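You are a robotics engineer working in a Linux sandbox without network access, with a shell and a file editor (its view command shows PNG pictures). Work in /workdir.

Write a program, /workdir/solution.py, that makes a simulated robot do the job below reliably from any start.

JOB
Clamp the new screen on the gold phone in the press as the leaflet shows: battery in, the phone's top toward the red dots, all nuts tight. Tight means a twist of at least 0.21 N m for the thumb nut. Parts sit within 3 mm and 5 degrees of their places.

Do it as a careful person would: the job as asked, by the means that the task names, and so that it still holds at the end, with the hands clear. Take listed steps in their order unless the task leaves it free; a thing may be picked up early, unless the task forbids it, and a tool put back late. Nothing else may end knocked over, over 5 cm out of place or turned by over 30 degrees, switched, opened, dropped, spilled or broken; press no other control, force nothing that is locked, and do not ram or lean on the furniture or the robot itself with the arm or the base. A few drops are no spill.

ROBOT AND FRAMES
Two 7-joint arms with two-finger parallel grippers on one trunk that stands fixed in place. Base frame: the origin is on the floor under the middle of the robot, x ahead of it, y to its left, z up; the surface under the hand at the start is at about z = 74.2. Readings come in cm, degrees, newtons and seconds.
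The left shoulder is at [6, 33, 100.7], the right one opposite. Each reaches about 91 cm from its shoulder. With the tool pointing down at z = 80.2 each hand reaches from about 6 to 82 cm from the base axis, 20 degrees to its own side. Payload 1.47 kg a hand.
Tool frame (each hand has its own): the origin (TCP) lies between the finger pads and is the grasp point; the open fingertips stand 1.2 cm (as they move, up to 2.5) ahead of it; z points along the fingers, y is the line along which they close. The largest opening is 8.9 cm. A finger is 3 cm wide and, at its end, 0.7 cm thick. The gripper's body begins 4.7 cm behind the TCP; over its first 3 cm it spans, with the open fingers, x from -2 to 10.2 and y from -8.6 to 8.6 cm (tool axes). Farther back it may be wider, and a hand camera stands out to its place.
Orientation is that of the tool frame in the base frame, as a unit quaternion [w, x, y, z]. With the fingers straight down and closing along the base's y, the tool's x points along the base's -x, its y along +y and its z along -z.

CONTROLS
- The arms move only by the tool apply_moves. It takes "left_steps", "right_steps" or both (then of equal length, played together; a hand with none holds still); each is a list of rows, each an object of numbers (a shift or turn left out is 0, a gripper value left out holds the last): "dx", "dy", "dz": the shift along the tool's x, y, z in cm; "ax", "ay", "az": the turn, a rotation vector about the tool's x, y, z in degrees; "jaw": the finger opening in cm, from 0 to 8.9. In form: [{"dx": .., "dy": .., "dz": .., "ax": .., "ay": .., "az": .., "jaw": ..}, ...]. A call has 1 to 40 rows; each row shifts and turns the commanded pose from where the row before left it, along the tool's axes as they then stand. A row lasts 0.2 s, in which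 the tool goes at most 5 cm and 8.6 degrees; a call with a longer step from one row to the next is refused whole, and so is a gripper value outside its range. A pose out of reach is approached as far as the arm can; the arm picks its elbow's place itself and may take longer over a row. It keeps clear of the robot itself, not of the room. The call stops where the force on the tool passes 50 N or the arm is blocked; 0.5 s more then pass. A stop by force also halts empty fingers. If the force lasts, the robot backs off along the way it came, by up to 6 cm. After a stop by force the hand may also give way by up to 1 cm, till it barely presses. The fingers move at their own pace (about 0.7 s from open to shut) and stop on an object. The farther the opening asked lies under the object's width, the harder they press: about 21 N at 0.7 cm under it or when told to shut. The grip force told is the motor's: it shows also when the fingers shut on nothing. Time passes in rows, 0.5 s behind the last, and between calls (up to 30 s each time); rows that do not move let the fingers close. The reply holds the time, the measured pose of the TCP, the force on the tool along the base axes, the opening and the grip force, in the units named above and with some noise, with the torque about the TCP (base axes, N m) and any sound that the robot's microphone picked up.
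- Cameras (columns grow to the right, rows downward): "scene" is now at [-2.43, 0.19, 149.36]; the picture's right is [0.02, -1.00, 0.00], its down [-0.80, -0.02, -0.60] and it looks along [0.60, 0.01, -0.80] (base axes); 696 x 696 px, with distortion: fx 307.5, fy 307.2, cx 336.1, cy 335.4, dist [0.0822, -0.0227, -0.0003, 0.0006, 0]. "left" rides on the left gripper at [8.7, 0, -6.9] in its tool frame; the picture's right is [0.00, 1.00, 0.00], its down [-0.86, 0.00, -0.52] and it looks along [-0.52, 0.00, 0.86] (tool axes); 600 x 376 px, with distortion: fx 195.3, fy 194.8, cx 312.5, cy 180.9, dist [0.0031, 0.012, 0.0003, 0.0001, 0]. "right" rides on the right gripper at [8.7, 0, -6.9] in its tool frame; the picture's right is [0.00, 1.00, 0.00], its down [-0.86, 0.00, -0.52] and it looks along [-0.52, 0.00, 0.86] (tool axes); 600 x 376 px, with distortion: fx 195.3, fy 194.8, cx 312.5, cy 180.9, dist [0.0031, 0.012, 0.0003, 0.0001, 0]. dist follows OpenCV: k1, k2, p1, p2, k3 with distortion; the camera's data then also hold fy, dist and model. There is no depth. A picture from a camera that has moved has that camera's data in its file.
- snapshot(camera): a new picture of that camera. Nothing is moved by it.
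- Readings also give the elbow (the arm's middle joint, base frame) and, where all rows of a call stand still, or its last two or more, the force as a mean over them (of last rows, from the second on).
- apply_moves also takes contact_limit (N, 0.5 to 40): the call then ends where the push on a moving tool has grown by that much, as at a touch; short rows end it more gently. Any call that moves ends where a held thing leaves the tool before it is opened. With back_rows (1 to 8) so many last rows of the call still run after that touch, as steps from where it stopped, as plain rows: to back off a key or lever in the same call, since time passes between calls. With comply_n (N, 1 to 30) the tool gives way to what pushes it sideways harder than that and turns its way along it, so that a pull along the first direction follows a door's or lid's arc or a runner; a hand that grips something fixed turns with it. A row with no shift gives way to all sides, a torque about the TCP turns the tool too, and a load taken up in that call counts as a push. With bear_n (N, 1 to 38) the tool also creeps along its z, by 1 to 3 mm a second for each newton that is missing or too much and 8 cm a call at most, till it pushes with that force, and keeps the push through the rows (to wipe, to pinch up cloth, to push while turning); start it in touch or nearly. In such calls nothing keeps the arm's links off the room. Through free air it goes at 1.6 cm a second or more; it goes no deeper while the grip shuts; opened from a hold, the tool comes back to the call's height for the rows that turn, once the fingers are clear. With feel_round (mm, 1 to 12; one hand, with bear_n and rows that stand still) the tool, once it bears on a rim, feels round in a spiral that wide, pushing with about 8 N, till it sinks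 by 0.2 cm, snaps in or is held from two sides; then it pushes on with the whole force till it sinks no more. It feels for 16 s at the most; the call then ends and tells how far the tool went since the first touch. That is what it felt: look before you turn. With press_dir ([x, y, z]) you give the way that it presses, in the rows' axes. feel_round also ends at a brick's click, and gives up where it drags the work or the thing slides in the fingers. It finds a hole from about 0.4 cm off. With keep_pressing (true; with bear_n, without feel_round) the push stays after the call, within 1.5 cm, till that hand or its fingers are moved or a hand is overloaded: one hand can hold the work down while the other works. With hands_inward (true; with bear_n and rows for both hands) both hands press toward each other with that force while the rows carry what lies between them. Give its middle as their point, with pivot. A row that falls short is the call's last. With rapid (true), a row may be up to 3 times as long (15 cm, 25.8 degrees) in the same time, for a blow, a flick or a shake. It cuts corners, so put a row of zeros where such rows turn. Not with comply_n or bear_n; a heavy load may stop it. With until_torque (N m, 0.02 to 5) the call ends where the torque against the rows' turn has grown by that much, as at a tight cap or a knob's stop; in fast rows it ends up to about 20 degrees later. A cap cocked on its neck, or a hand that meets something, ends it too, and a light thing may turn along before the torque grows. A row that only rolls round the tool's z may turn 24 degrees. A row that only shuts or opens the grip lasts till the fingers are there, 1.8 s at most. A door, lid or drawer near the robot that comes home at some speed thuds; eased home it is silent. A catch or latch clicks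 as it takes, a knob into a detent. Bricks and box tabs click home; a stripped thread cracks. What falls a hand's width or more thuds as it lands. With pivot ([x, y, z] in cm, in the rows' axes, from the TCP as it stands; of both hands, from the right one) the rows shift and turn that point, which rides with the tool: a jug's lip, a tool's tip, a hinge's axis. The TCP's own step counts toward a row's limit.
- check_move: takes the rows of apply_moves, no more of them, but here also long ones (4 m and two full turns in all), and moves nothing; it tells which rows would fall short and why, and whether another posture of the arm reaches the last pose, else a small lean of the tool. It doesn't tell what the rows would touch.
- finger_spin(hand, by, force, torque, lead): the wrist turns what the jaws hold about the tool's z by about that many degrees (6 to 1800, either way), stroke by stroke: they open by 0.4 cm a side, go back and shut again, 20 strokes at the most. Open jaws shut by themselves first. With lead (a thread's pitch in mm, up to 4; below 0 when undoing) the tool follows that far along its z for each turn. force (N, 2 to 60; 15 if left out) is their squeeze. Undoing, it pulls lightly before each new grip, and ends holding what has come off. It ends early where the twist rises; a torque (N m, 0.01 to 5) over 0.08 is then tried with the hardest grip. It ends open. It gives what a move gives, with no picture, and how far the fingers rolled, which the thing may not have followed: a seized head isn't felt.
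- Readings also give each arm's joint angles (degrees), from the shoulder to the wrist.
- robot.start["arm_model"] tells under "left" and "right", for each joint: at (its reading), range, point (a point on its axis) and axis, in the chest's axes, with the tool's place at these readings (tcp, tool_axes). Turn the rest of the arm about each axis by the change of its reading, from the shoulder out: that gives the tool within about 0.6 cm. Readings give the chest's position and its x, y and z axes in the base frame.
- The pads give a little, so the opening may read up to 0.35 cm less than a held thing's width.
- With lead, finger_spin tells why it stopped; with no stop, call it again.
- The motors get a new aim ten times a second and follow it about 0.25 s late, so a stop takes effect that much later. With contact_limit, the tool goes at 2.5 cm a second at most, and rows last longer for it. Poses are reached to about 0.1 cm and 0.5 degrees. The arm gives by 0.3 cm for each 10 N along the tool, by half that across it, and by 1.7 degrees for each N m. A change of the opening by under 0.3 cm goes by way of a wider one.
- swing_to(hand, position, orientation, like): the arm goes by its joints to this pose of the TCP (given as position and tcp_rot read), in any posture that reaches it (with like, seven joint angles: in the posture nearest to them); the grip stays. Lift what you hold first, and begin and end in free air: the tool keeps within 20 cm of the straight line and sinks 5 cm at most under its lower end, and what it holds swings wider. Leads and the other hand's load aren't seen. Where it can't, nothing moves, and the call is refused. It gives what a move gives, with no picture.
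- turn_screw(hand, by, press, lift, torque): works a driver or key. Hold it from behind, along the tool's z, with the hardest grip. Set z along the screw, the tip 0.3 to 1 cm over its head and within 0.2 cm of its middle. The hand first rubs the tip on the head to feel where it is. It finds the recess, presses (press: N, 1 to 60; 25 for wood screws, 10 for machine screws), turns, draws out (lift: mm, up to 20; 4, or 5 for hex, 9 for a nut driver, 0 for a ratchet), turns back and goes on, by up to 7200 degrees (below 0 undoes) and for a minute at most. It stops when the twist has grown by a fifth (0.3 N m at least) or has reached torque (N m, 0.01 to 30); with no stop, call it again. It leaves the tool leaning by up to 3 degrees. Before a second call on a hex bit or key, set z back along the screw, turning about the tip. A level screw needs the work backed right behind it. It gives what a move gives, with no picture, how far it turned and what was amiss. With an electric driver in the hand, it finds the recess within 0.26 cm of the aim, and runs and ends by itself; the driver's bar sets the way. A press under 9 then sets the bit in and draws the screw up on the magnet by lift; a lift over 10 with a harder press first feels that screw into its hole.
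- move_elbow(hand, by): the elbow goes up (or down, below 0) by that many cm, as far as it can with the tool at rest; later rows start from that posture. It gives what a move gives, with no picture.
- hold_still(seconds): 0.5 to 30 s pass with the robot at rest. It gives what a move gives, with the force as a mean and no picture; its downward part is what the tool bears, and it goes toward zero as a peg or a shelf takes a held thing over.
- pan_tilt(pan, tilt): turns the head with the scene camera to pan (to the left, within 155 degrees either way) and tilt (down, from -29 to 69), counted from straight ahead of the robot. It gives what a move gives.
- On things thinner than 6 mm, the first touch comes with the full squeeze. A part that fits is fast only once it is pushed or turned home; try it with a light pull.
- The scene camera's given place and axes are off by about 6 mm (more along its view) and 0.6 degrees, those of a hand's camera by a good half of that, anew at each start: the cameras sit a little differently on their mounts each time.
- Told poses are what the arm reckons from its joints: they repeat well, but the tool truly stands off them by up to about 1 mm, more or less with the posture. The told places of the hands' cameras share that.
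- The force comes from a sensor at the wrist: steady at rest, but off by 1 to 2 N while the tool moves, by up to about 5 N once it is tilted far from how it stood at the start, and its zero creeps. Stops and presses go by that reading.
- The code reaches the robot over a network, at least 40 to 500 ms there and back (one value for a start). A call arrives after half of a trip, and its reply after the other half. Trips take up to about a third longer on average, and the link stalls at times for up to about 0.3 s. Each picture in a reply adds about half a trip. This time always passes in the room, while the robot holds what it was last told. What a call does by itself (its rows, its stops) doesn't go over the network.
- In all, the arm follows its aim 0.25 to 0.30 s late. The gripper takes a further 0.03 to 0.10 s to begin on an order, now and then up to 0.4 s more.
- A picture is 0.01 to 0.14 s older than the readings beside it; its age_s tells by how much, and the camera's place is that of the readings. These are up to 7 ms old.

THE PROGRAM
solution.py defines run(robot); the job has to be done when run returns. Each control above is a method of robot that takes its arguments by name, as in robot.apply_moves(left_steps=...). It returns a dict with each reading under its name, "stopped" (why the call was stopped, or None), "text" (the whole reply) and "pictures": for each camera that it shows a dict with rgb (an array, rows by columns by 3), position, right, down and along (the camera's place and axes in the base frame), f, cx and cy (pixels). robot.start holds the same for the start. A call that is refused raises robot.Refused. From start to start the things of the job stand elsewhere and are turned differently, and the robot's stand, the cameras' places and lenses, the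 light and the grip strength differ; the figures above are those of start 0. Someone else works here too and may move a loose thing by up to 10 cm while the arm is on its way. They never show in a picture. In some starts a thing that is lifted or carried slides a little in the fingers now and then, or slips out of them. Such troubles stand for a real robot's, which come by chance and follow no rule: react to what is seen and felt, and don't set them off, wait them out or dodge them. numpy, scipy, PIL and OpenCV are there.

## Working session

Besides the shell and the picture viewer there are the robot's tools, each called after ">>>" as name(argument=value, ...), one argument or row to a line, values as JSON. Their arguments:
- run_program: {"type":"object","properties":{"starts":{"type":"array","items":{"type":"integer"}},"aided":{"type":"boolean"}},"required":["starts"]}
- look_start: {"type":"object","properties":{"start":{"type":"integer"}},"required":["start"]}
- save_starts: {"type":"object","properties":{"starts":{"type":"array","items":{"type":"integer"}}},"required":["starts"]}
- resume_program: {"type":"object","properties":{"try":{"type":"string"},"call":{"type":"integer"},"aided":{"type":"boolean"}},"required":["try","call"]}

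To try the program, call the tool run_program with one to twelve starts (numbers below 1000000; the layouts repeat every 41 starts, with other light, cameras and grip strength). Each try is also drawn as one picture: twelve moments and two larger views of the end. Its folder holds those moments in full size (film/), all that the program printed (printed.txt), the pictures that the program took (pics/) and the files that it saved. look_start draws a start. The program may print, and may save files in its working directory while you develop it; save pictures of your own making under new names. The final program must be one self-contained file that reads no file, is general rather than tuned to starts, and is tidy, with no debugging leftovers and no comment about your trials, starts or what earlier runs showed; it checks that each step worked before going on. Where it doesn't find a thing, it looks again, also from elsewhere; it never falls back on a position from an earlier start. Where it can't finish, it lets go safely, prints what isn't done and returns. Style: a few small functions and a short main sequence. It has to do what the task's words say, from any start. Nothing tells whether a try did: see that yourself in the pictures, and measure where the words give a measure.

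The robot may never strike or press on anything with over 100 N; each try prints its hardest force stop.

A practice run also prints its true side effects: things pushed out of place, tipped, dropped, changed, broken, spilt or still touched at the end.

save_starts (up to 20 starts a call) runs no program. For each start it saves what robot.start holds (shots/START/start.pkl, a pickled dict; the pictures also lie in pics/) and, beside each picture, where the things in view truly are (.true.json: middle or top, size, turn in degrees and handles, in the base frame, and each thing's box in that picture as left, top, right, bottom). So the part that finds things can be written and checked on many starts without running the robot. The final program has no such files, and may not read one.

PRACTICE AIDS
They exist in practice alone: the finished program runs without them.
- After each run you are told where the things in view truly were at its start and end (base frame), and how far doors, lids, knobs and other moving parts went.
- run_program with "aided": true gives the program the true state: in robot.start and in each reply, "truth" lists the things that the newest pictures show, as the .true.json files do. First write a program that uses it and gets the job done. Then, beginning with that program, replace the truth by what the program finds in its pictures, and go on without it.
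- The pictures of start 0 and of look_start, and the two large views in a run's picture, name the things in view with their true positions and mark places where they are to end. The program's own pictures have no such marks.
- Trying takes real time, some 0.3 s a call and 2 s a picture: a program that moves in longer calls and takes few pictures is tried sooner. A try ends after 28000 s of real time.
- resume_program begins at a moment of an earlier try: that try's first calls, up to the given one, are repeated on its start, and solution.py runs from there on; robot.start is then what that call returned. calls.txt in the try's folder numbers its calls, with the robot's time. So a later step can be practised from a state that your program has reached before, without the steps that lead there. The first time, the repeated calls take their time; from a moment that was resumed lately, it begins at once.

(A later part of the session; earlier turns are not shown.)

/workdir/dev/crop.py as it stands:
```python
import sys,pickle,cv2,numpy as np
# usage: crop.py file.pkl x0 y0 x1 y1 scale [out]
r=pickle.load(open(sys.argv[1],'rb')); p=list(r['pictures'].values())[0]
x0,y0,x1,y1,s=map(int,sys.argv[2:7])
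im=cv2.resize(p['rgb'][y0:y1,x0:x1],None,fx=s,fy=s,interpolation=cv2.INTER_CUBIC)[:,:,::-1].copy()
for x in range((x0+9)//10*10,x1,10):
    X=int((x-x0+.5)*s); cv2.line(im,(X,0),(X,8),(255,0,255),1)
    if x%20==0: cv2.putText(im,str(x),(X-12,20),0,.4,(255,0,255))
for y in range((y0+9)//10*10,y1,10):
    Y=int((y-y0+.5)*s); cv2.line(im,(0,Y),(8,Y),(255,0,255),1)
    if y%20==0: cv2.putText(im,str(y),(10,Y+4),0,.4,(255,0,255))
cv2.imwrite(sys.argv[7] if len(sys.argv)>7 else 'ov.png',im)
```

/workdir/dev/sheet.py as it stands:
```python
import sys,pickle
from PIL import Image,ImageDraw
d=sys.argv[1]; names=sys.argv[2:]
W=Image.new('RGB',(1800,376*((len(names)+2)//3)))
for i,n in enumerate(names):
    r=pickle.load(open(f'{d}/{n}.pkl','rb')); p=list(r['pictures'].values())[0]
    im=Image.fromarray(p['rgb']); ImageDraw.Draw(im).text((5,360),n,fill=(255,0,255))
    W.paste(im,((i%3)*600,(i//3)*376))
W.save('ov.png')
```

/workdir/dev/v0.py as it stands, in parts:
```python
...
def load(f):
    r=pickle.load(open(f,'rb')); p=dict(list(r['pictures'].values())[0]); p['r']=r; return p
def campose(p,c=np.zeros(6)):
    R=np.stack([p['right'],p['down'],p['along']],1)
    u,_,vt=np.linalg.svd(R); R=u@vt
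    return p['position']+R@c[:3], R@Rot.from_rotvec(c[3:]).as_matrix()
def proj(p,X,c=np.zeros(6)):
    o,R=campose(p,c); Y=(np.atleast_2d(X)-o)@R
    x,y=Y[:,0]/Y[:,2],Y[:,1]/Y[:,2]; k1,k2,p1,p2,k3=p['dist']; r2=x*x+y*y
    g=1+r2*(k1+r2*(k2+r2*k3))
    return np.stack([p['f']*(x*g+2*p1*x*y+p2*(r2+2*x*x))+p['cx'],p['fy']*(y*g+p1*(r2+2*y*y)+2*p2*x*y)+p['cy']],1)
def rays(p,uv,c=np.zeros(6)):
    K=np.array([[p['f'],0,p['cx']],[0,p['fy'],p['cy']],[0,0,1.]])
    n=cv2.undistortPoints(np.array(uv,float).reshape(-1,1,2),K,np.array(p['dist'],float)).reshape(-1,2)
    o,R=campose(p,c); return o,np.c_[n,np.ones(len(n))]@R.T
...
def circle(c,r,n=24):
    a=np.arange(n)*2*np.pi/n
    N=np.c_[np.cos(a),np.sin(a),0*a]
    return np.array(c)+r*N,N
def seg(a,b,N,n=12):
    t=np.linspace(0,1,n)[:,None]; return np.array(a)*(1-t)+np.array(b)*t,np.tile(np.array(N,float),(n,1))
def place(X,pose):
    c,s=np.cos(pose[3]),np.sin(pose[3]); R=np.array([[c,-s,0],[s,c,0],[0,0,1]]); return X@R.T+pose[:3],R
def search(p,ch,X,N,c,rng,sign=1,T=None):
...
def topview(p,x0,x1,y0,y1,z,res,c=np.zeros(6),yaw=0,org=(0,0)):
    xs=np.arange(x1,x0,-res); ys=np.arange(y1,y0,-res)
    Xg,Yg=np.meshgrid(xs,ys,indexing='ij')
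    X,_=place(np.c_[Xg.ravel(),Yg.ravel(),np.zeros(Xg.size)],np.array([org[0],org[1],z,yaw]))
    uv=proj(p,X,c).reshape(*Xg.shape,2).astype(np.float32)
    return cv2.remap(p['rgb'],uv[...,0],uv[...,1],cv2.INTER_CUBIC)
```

View /workdir/ov.png

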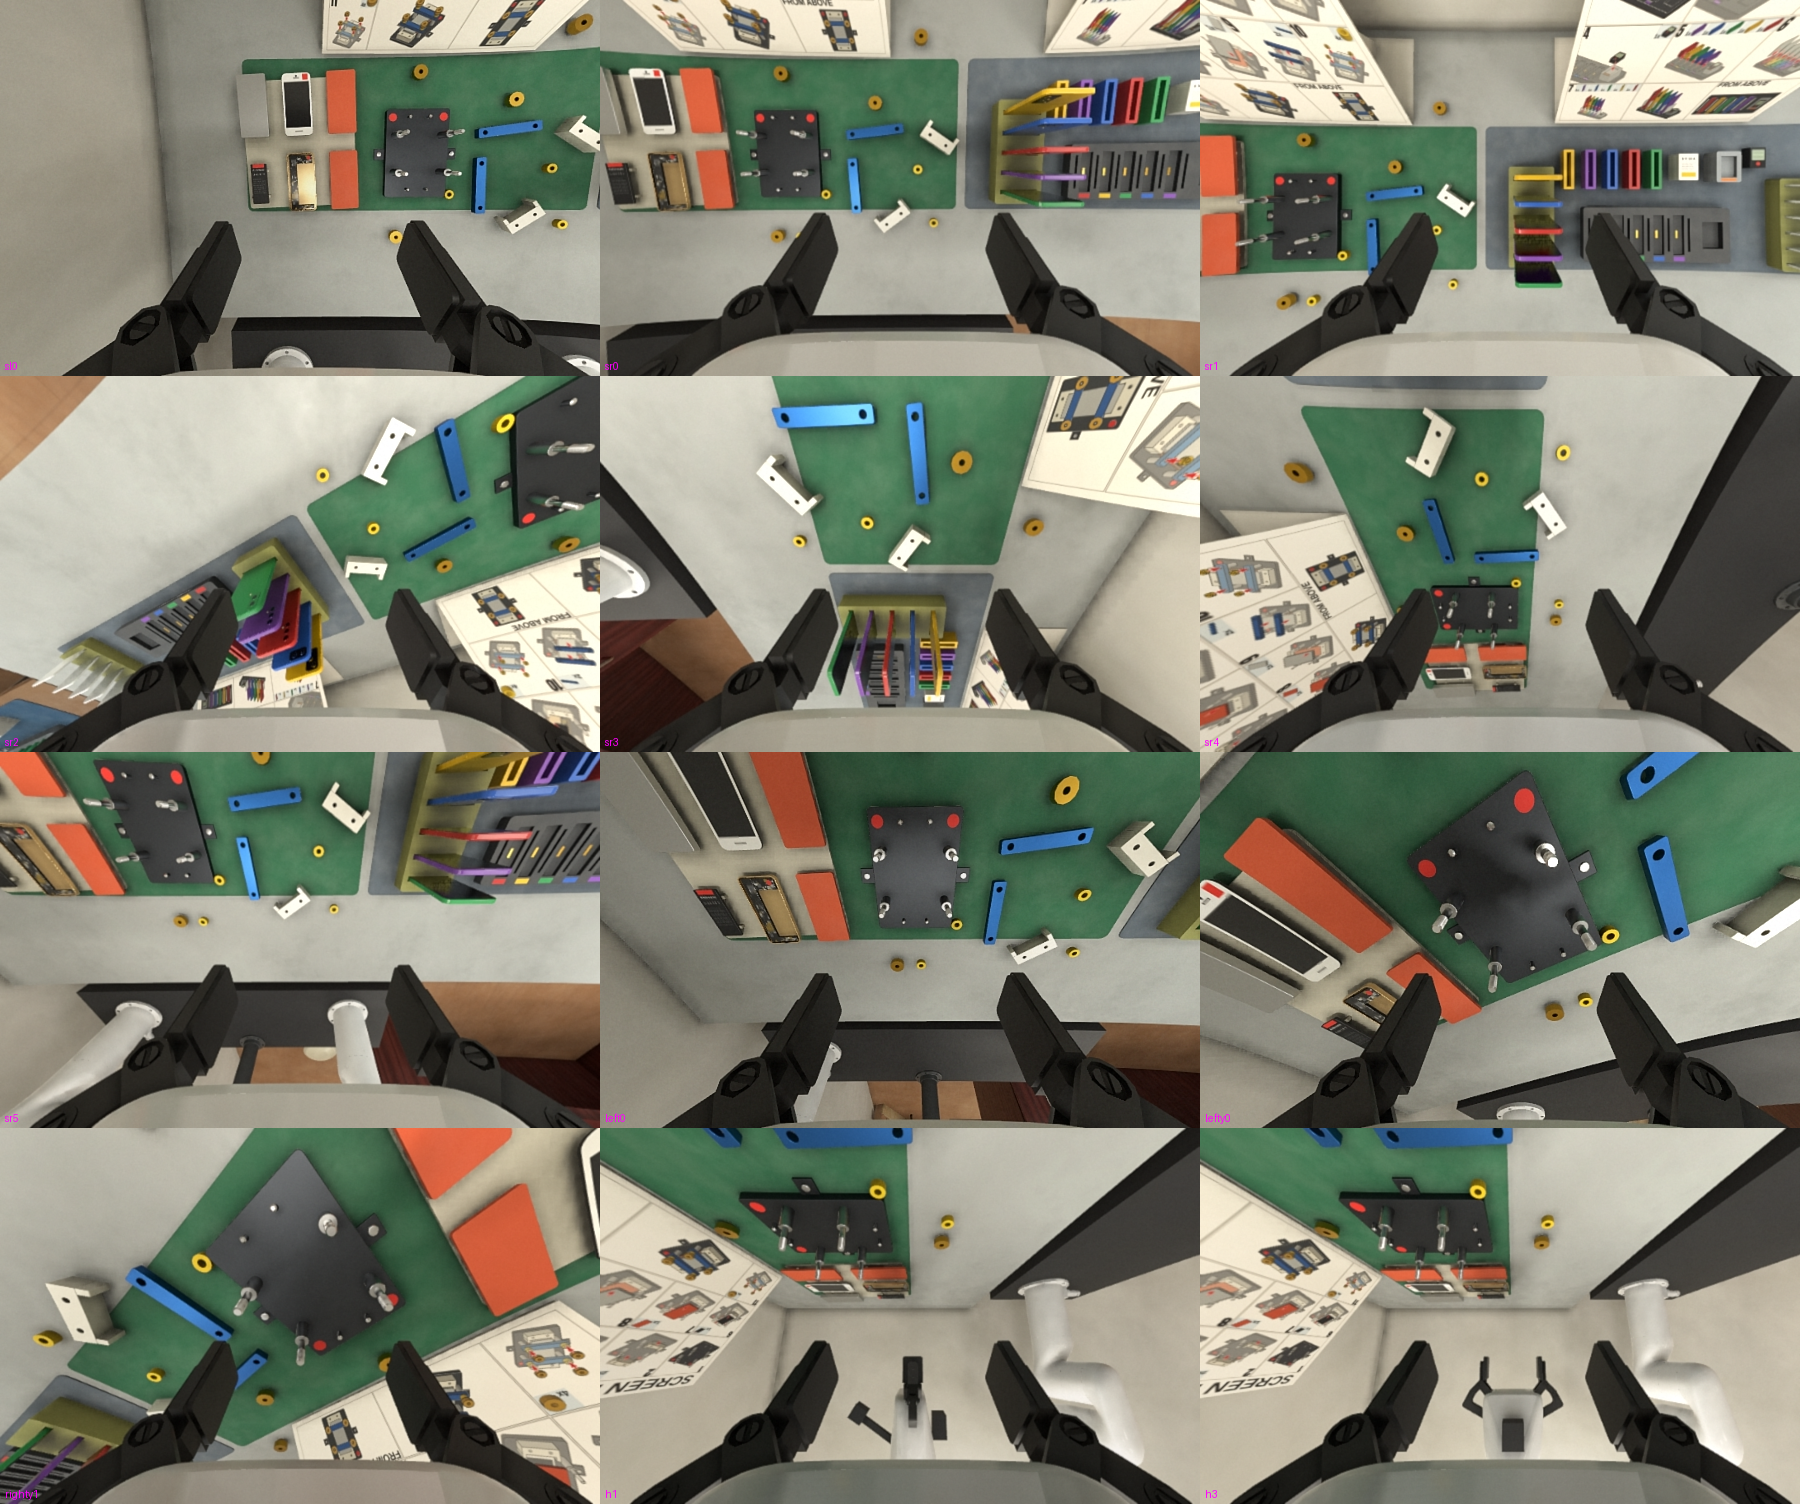

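```bash
cd /workdir; cat > dev/m4.py <<'EOF'
import sys; sys.path.insert(0,'dev')
from v0 import *
np.set_printoptions(precision=3,suppress=True)
D='runs/006_start0/'
G=dict(dx=7.6,dy=5.2,dr=.8,L=9.25,W=6.46,sx=3.8,sy=4.8,sz=2.85,sr=.75,px=7.5,py=2.0,pz=1.02,pr=.28,tz=6.1,tr=.32,by=7.7,bz=-.55,br=.47)
def model(g):
    out=[]
    for s in (1,-1):
        out.append(('red',1,40,*circle([g['dx'],s*g['dy'],0],g['dr'])))
        out.append(('green',-1,12,*seg([-8.5,s*g['W'],0],[8.5,s*g['W'],0],[0,s,0],24)))
        out.append(('green',-1,12,*seg([s*g['L'],-5.5,0],[s*g['L'],5.5,0],[s,0,0],20)))
        out.append(('lum',1,50,*circle([0,s*g['by'],g['bz']],g['br'],12)))
        for t in (1,-1):
            out.append(('lum',1,40,*circle([t*g['sx'],s*g['sy'],g['sz']],g['sr'],20)))
            out.append(('lum',1,40,*circle([t*g['px'],s*g['py'],g['pz']],g['pr'],10)))
            out.append(('lum',1,40,*circle([t*g['sx'],s*g['sy'],g['tz']],g['tr'],14)))
    return out
def cal(names,x=None,freec=True,freeg=False):
    P=[load(D+n+'.pkl') for n in names]
    for p in P:
        im=p['rgb'].astype(float); p['ch']={'red':im[...,0]-im[...,1],'green':im[...,1]-im[...,0],'lum':im.mean(2)}
    keys=list(G)
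    rs=[9,7,5,4,3,2,2,1.5,1.5] if x is None else [2,1.5,1.5]
    if x is None: x=np.r_[58.1,4.6,75.4,0,np.zeros(6)]
    x=np.r_[x[:10],[G[k] for k in keys]]
    free=np.r_[np.ones(4),np.ones(6)*freec,np.ones(len(keys))*freeg]>0
    def unpack(x): return x[:4],x[4:10],dict(zip(keys,x[10:]))
    for it,rng in enumerate(rs):
        pose,c,g=unpack(x); obs=[]
        for p in P:
            o,_=campose(p,c); L=[]
            for j,(chn,sg,th,X,N) in enumerate(model(g)):
                Xw,R=place(X,pose); Nw=N@R.T
                uv,n,w=search(p,p['ch'][chn],Xw,Nw,c,rng,sg); ok=w>th
                away=np.sum(Nw*(Xw-o),1)>0
                if chn=='green' or abs(X[0,2]-g['tz'])<1e-6: ok&=away
                if rng>4.5 and chn=='lum': ok&=False
                L.append((uv,n,ok))
            obs.append([np.concatenate([l[k] for l in L]) for k in range(3)])
        x0=x.copy()
        def res(y):
            x=x0.copy(); x[free]=y
            pose,c,g=unpack(x); Xw,_=place(np.vstack([m[3] for m in model(g)]),pose)
            return np.concatenate([np.sum((proj(p,Xw[ok],c)-uv[ok])*n[ok],1) for p,(uv,n,ok) in zip(P,obs)]+[(x-x0)*.3])
        s=least_squares(res,x[free],loss='cauchy',f_scale=max(.3,rng/6)); x[free]=s.x
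    print(names if len(names)<3 else len(names),len(s.fun),round(np.median(abs(s.fun)),3),x[:3],round(np.degrees(x[3]),2),x[4:7],np.degrees(x[7:10]))
    if freeg: print({k:round(float(v),3) for k,v in unpack(x)[2].items()})
    return x[:10]
if __name__=='__main__':
    C={}
    for h in ('left','right'):
        ns=[h+k for k in ['0','y0','y1','y2','y3','y4','1','2','3'] if h+k!='right2']
        x=cal(ns); C[h]=x
        cal(ns,x,freeg=True)
        cal([h+k for k in ['0','y1','y3','y4','1']])
        for n in ns: cal([n],x,False)
    pickle.dump(C,open('dev/cal0.pkl','wb'))
EOF
python3 dev/m4.py
cat > dev/m5.py <<'EOF'
import sys; sys.path.insert(0,'dev')
from v0 import *
C=pickle.load(open('dev/cal0.pkl','rb')); D='runs/006_start0/'
out=[]
for n,ax in (('h1',0),('h3',1)):
    p=load(D+n+'.pkl'); r=p['r']; q=r['left_tcp_rot']; R=Rot.from_quat(q[1:]+q[:1]).as_matrix(); o=np.array(r['left_position'])
    res=.035
    a,z=np.meshgrid(np.arange(-13,13,res),np.arange(-18,4,res))
    X=np.zeros((a.size,3)); X[:,ax]=a.ravel(); X[:,2]=z.ravel()
    uv=proj(p,X@R.T+o,C['right'][4:]).reshape(*a.shape,2).astype(np.float32)
    im=cv2.remap(p['rgb'],uv[...,0],uv[...,1],cv2.INTER_CUBIC)
    for k in range(-18,13,2):
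        cv2.line(im,(int((k+13)/res),0),(int((k+13)/res),2000),(255,0,255) if k==0 else (0,200,200)); cv2.line(im,(0,int((k+18)/res)),(2000,int((k+18)/res)),(255,0,255) if k==0 else (0,200,200))
    out.append(im)
cv2.imwrite('ov.png',np.hstack(out)[:,:,::-1])
EOF
python3 dev/m5.py
```

```text
9 2228 0.188 [58.045  4.545 75.423] 0.08 [-0.223  0.018  0.758] [ 0.009 -0.369  0.283]
9 2235 0.173 [58.046  4.546 75.404] 0.08 [-0.223  0.02   0.746] [ 0.019 -0.369  0.28 ]
{'dx': 7.605, 'dy': 5.204, 'dr': 0.803, 'L': 9.274, 'W': 6.487, 'sx': 3.8, 'sy': 4.795, 'sz': 2.861, 'sr': 0.745, 'px': 7.51, 'py': 1.999, 'pz': 1.027, 'pr': 0.282, 'tz': 6.117, 'tr': 0.325, 'by': 7.707, 'bz': -0.534, 'br': 0.451}
5 1221 0.163 [58.033  4.553 78.663] 0.26 [-0.242  1.701 -2.009] [ 0.018 -0.283  0.134]
['left0'] 300 0.145 [58.047  4.557 75.437] 0.03 [-0.223  0.018  0.758] [ 0.009 -0.369  0.283]
['lefty0'] 302 0.141 [58.033  4.55  75.389] 0.06 [-0.223  0.018  0.758] [ 0.009 -0.369  0.283]
['lefty1'] 289 0.126 [58.02   4.532 75.46 ] 0.13 [-0.223  0.018  0.758] [ 0.009 -0.369  0.283]
['lefty2'] 288 0.13 [58.066  4.567 75.425] 0.06 [-0.223  0.018  0.758] [ 0.009 -0.369  0.283]
['lefty3'] 278 0.12 [58.044  4.564 75.409] 0.03 [-0.223  0.018  0.758] [ 0.009 -0.369  0.283]
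['lefty4'] 277 0.11 [58.039  4.558 75.437] 0.07 [-0.223  0.018  0.758] [ 0.009 -0.369  0.283]
['left1'] 196 0.119 [58.032  4.529 75.407] 0.09 [-0.223  0.018  0.758] [ 0.009 -0.369  0.283]
['left2'] 240 0.123 [58.061  4.536 75.469] 0.01 [-0.223  0.018  0.758] [ 0.009 -0.369  0.283]
['left3'] 288 0.144 [58.042  4.531 75.436] 0.13 [-0.223  0.018  0.758] [ 0.009 -0.369  0.283]
8 1997 0.182 [57.903  4.606 75.455] 0.1 [0.024 0.337 0.146] [0.133 0.138 0.045]
8 2004 0.169 [57.905  4.608 75.435] 0.1 [0.023 0.343 0.124] [0.149 0.142 0.047]
{'dx': 7.61, 'dy': 5.207, 'dr': 0.815, 'L': 9.276, 'W': 6.486, 'sx': 3.802, 'sy': 4.802, 'sz': 2.86, 'sr': 0.754, 'px': 7.521, 'py': 2.004, 'pz': 0.997, 'pr': 0.28, 'tz': 6.129, 'tr': 0.324, 'by': 7.7, 'bz': -0.514, 'br': 0.462}
5 1219 0.187 [57.912  4.608 67.417] -0.08 [ 0.061 -3.815  7.027] [ 0.161 -0.008  0.179]
['right0'] 303 0.107 [57.922  4.629 75.534] 0.08 [0.024 0.337 0.146] [0.133 0.138 0.045]
['righty0'] 294 0.125 [57.911  4.598 75.458] 0.12 [0.024 0.337 0.146] [0.133 0.138 0.045]
['righty1'] 284 0.157 [57.897  4.622 75.494] 0.05 [0.024 0.337 0.146] [0.133 0.138 0.045]
['righty2'] 280 0.124 [57.901  4.613 75.467] 0.1 [0.024 0.337 0.146] [0.133 0.138 0.045]
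['righty3'] 275 0.139 [57.874  4.597 75.453] 0.1 [0.024 0.337 0.146] [0.133 0.138 0.045]
['righty4'] 277 0.133 [57.915  4.596 75.434] 0.08 [0.024 0.337 0.146] [0.133 0.138 0.045]
['right1'] 191 0.125 [57.893  4.615 75.419] 0.13 [0.024 0.337 0.146] [0.133 0.138 0.045]
['right3'] 289 0.153 [57.903  4.63  75.455] 0.06 [0.024 0.337 0.146] [0.133 0.138 0.045]
```

View /workdir/ov.png

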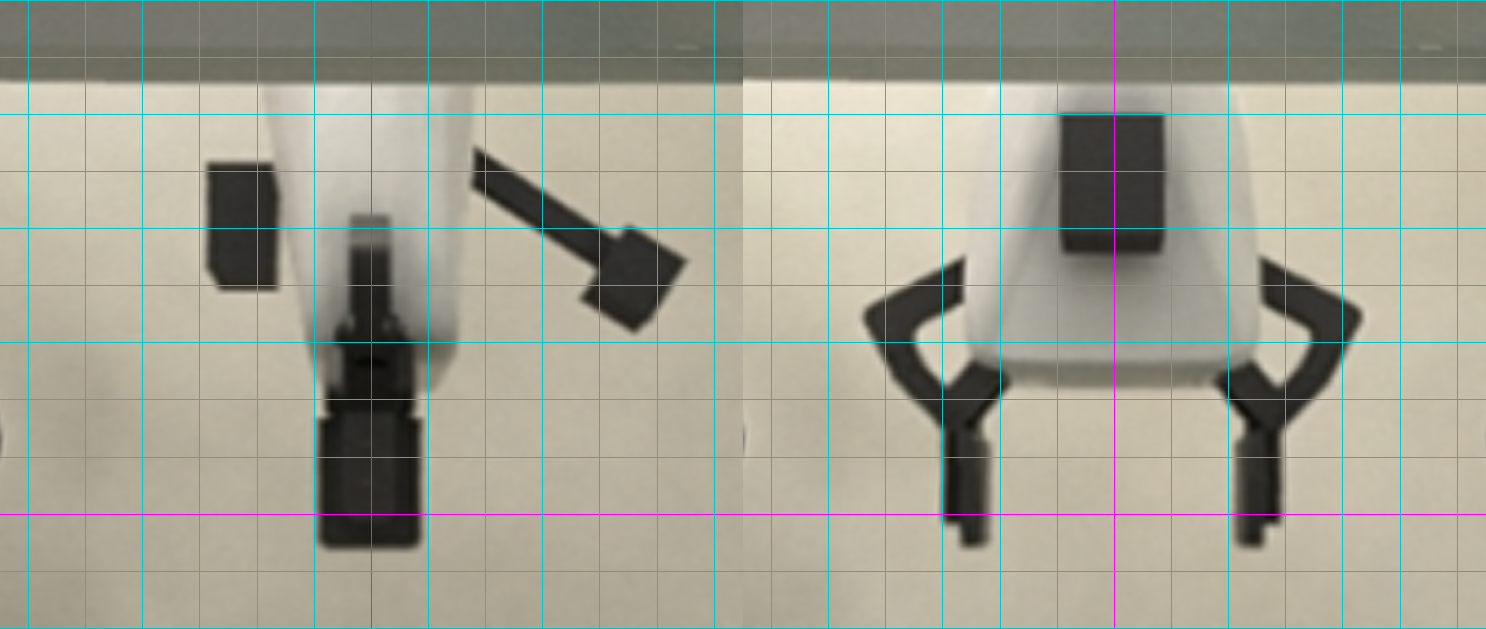

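```bash
cd /workdir; cat > dev/m6.py <<'EOF'
import sys; sys.path.insert(0,'dev')
from v0 import *
np.set_printoptions(precision=1,suppress=True)
C=pickle.load(open('dev/cal0.pkl','rb')); D='runs/006_start0/'
out=[]
for n,h in (('sl0','left'),('sr0','right'),('sr1','right'),('sr3','right')):
    p=load(D+n+'.pkl'); res=.14
    im=topview(p,-35,50,-65,60,74.1,res,C[h][4:],org=C[h][:2]).copy()
    for k in range(-60,61,10):
        cv2.line(im,(int((60-k)/res),0),(int((60-k)/res),2000),(255,0,255) if k==0 else (0,200,200)); cv2.line(im,(0,int((50-k)/res)),(2000,int((50-k)/res)),(255,0,255) if k==0 else (0,200,200))
    out.append(im)
cv2.imwrite('ov.png',np.vstack([np.hstack(out[:2]),np.hstack(out[2:])])[:,:,::-1])
def tri(*a):
    A=np.zeros((3,3));b=np.zeros(3)
    for n,h,uv in a:
        o,d=rays(load(n if '/' in n else D+n+'.pkl'),[uv],C[h][4:]); d=d[0]/np.linalg.norm(d[0]); M=np.eye(3)-np.outer(d,d); A+=M; b+=M@o
    return np.linalg.solve(A,b)-[58,4.55,0]
print('yellow phone top near corner',tri(('sr0','right',(457,90)),('sr1','right',(315,177)),('sr3','right',(341,294))))
print('green phone top',tri(('sr1','right',(316,285)),('sr3','right',(230,294)),('sr5','right',(447,150))))
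R='runs/004_start0/'
print('leaflet top left',tri((R+'a0.pkl','left',(599-259,375-112)),(R+'a_6_95.pkl','left',(599-130,375-74))))
print('leaflet top right',tri((R+'a0.pkl','left',(599-439,375-111)),(R+'a_6_95.pkl','left',(599-481,375-74))))
print('leaflet bot left',tri((R+'a0.pkl','left',(599-259,375-237)),(R+'a_6_95.pkl','left',(599-85,375-354))))
print('leaflet bot right',tri((R+'a0.pkl','left',(599-433,375-237)),(R+'a_6_95.pkl','left',(599-547,375-358))))
EOF
python3 dev/m6.py
```

```text
yellow phone top near corner [  8.  -45.4  89.6]
green phone top [ -8.  -45.2  89.2]
leaflet top left [ 34.6  19.3 100.6]
leaflet top right [ 35.3 -22.7 100.5]
leaflet bot left [20.8 19.8 74.6]
leaflet bot right [ 20.6 -22.9  74.2]
```

View /workdir/ov.png

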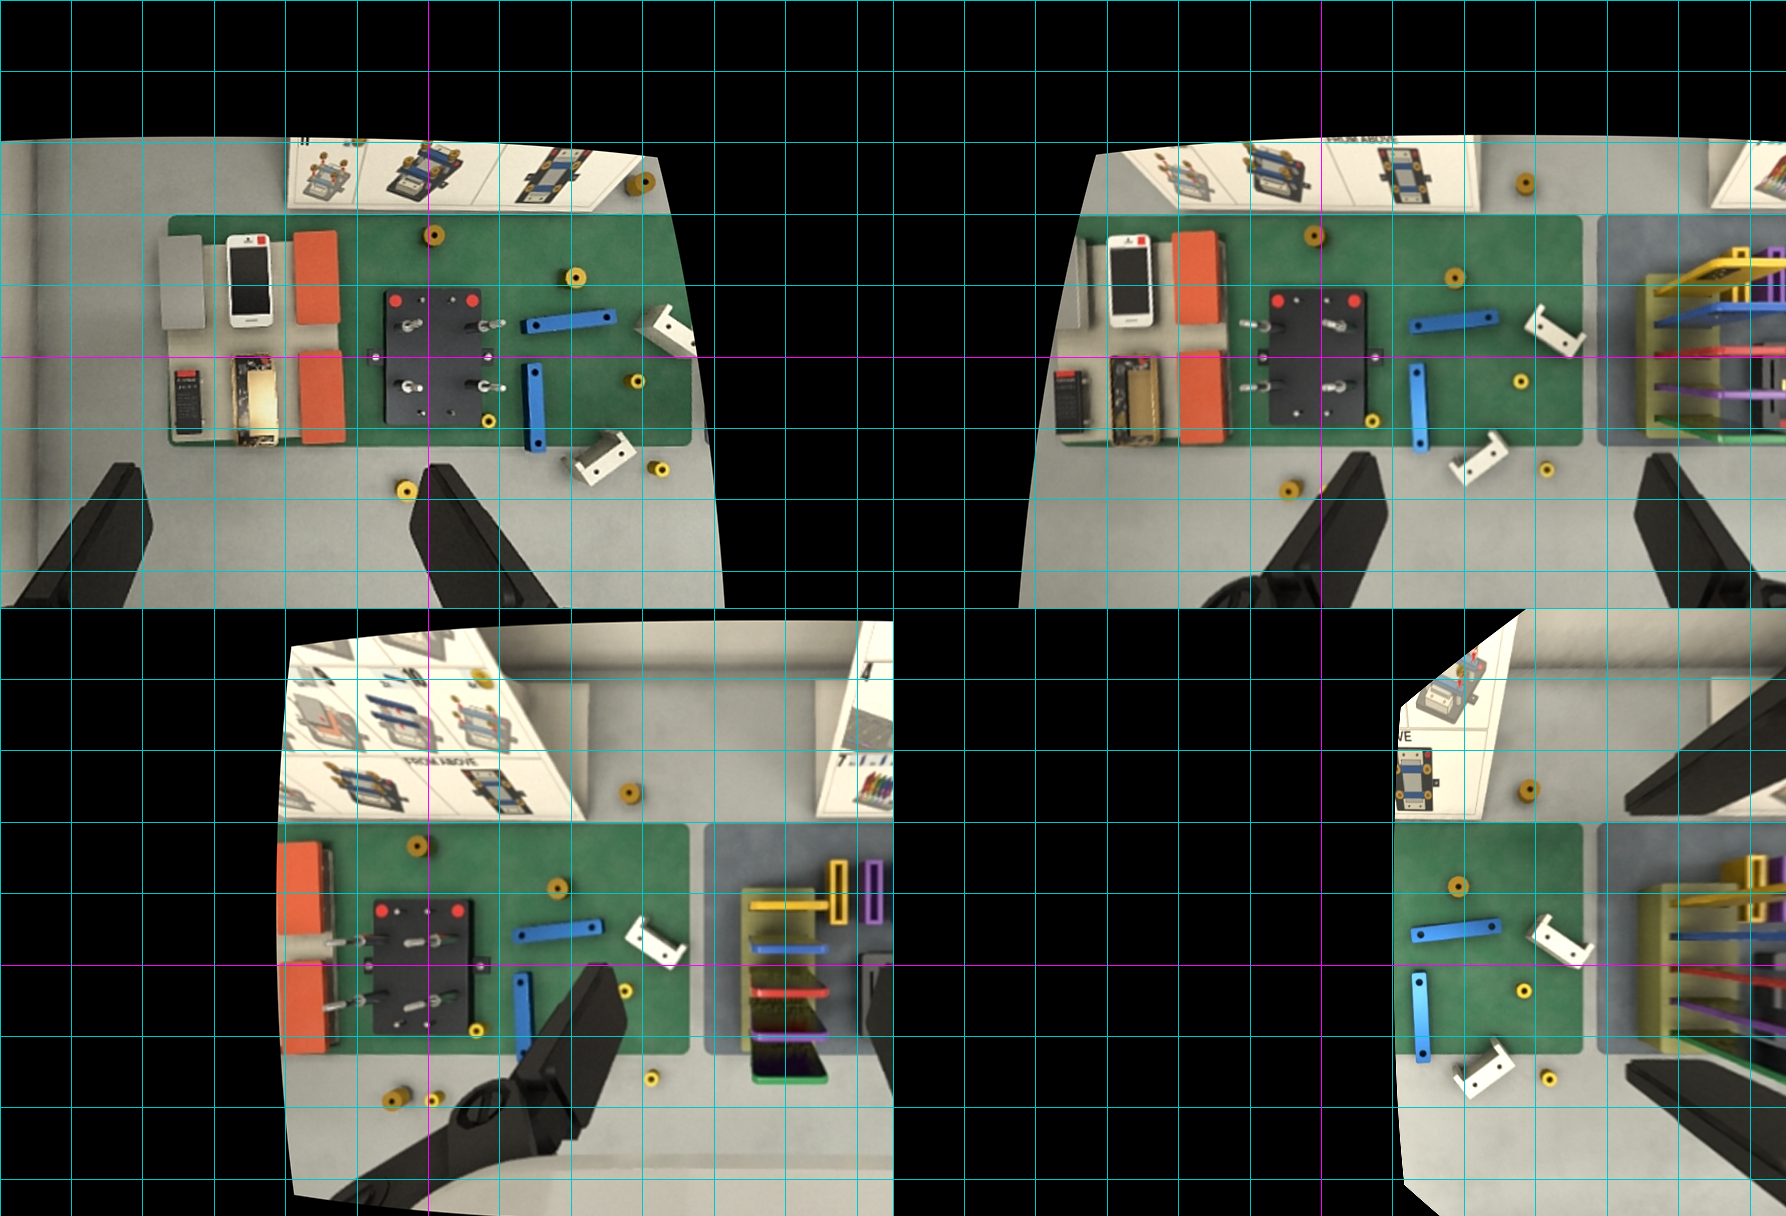

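```bash
cd /workdir; cat > dev/m7.py <<'EOF'
import sys; sys.path.insert(0,'dev')
from v0 import *
C=pickle.load(open('dev/cal0.pkl','rb')); D='runs/006_start0/'
out=[]
for n,org,z in (('f1',(52.3,28.8),76.1),('f5',(52.3,28.8),76.1),('f6',(52.3,28.8),76.1),('f2',(51.9,37.8),75.9),('f3',(68.2,29.5),75.8)):
    p=load(D+n+'.pkl'); res=.02
    im=topview(p,-7,7,-3.6,3.6,z,res,C['left'][4:],org=org,yaw=np.radians(2.3)).copy()
    for k in range(-7,8):
        for X in (0,im.shape[1]-12): cv2.line(im,(X,int((7-k)/res)),(X+12,int((7-k)/res)),(255,0,255))
        for Y in (0,im.shape[0]-12): cv2.line(im,(int((3.6-k)/res),Y),(int((3.6-k)/res),Y+12),(255,0,255))
    out.append(im)
cv2.imwrite('ov2.png',np.hstack(out)[:,:,::-1])
EOF
python3 dev/m7.py; python3 dev/sheet.py runs/006_start0 f0 f1 f2 f3 f4 f5 f6 f7 h2
```

```text
(no output)
```

View /workdir/ov2.png

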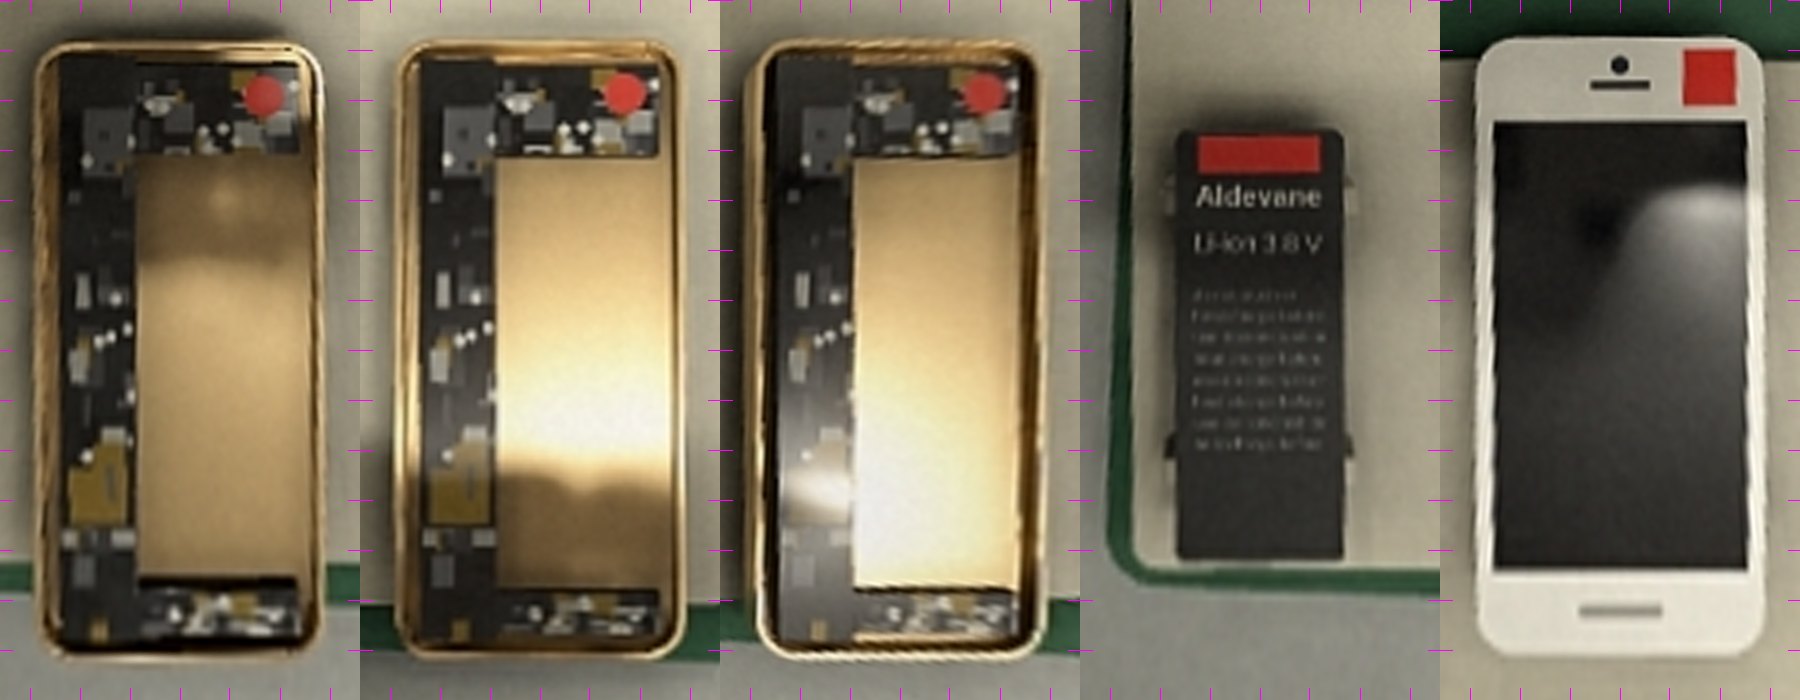

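View /workdir/ov.png

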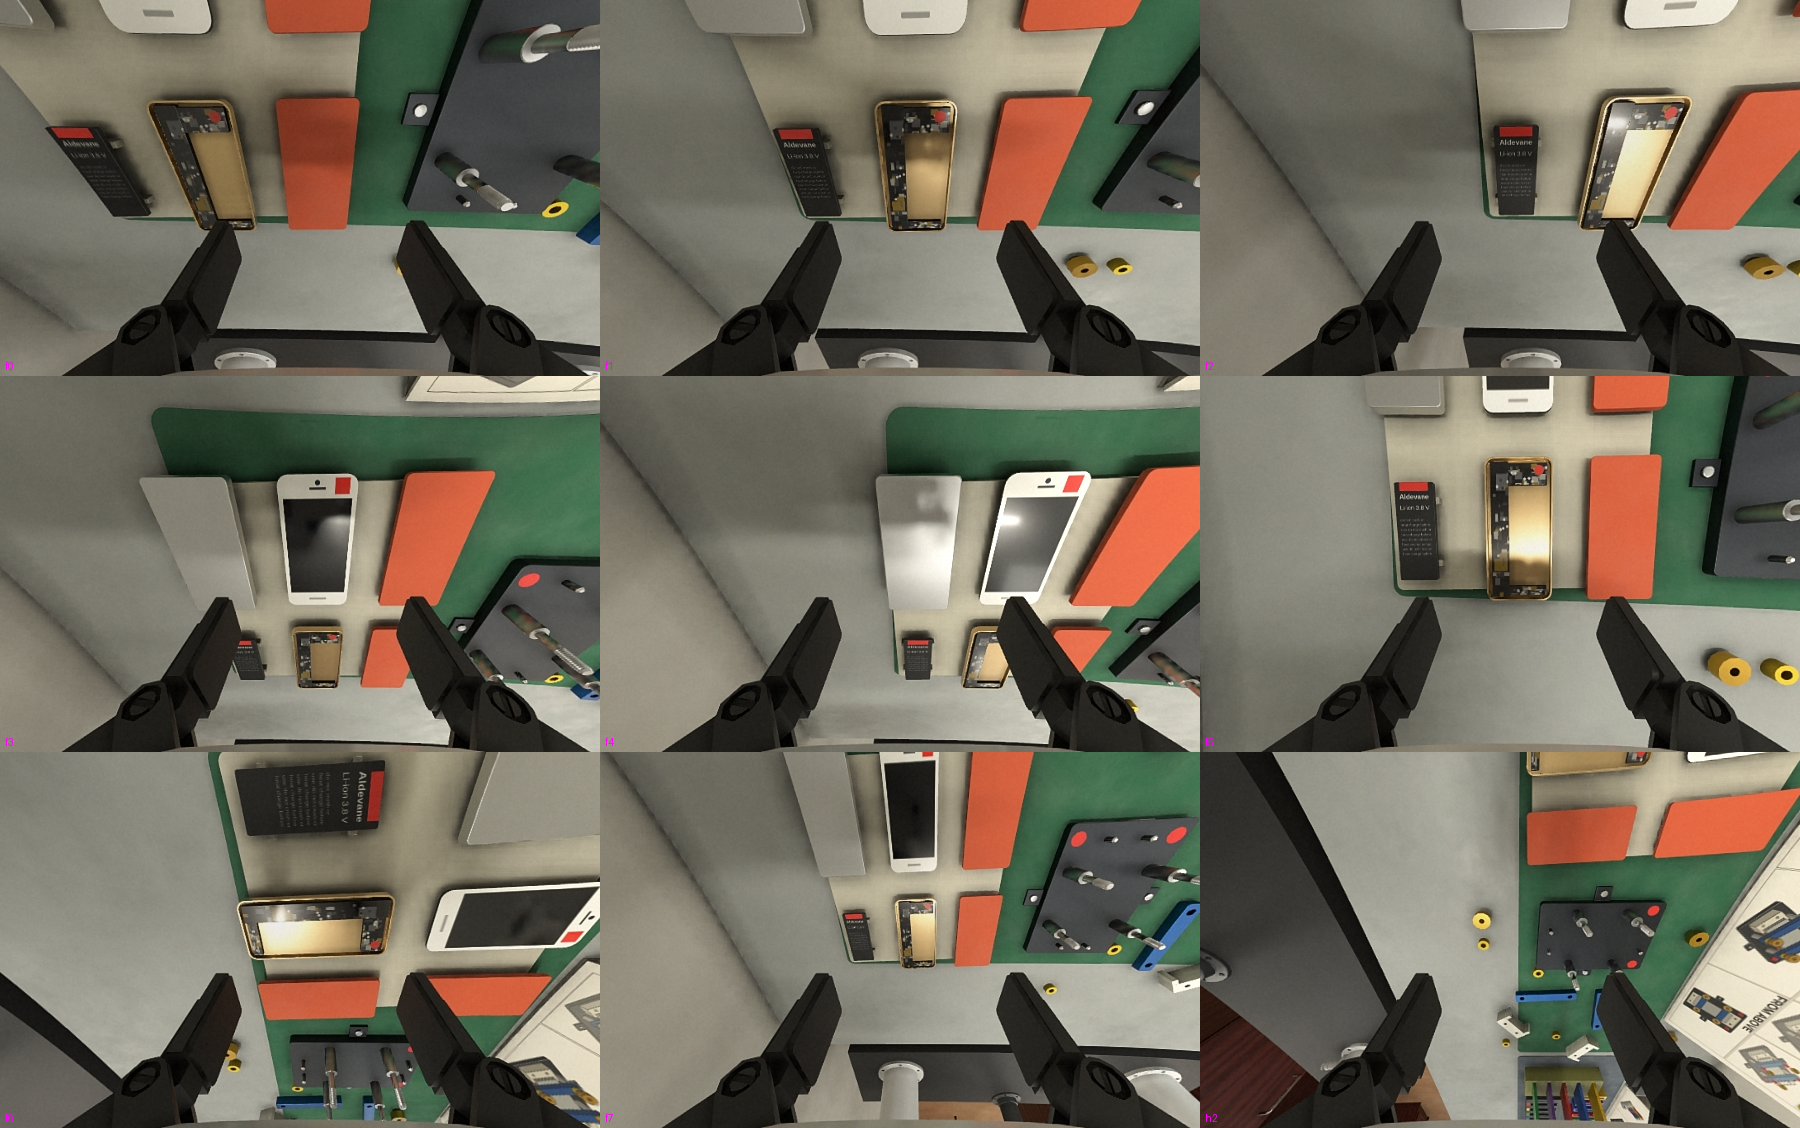

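```bash
cd /workdir; cat > dev/m8.py <<'EOF'
import sys; sys.path.insert(0,'dev')
from v0 import *
C=pickle.load(open('dev/cal0.pkl','rb'))
def tv(n,h,org,z,yaw,a,b,res=.0125):
    p=load(n+'.pkl')
    im=topview(p,-a,a,-b,b,z,res,C[h][4:],org=org,yaw=np.radians(yaw)).copy()
    for k in range(-7,8):
        for X in (0,im.shape[1]-12): cv2.line(im,(X,int((a-k)/res)),(X+12,int((a-k)/res)),(255,0,255))
        for Y in (0,im.shape[0]-12): cv2.line(im,(int((b-k)/res),Y),(int((b-k)/res),Y+12),(255,0,255))
    return im
A='runs/005_start0/';B='runs/006_start0/'
r1=np.hstack([tv(A+'e0','right',(44.4,-17.55),76.45,38,3,4.5),tv(A+'e4','right',(61.3,-27.75),76.5,-34,3,4.5)])
r2=np.hstack([tv(A+'e4','right',(51,-9.35),75.4,93,2,7),tv(A+'e0','right',(42.4,-26.75),75.0,0,2,2)])
r3=np.hstack([tv(B+'righty0','right',(69,-16),75.7,0,2,2),tv(A+'p9','left',(69.1,-16.1),75.7,0,2,2),tv(A+'p10','left',(74.4,4.6),75.7,0,2,2),tv(A+'p9','left',(49.2,-3),75.2,0,2,3)])
cv2.imwrite('ov2.png',np.vstack([r1,r2,r3])[:,:,::-1])
EOF
python3 dev/m8.py; python3 dev/crop.py runs/005_start0/e5.pkl 50 20 210 170 7 a.png;  python3 dev/crop.py runs/005_start0/e4.pkl 0 180 160 330 7 b.png; python3 -c "
import cv2,numpy as np
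cv2.imwrite('ov.png',cv2.resize(np.hstack([cv2.imread('a.png'),cv2.imread('b.png')]),None,fx=.8,fy=.8))"
```

```text
(no output)
```

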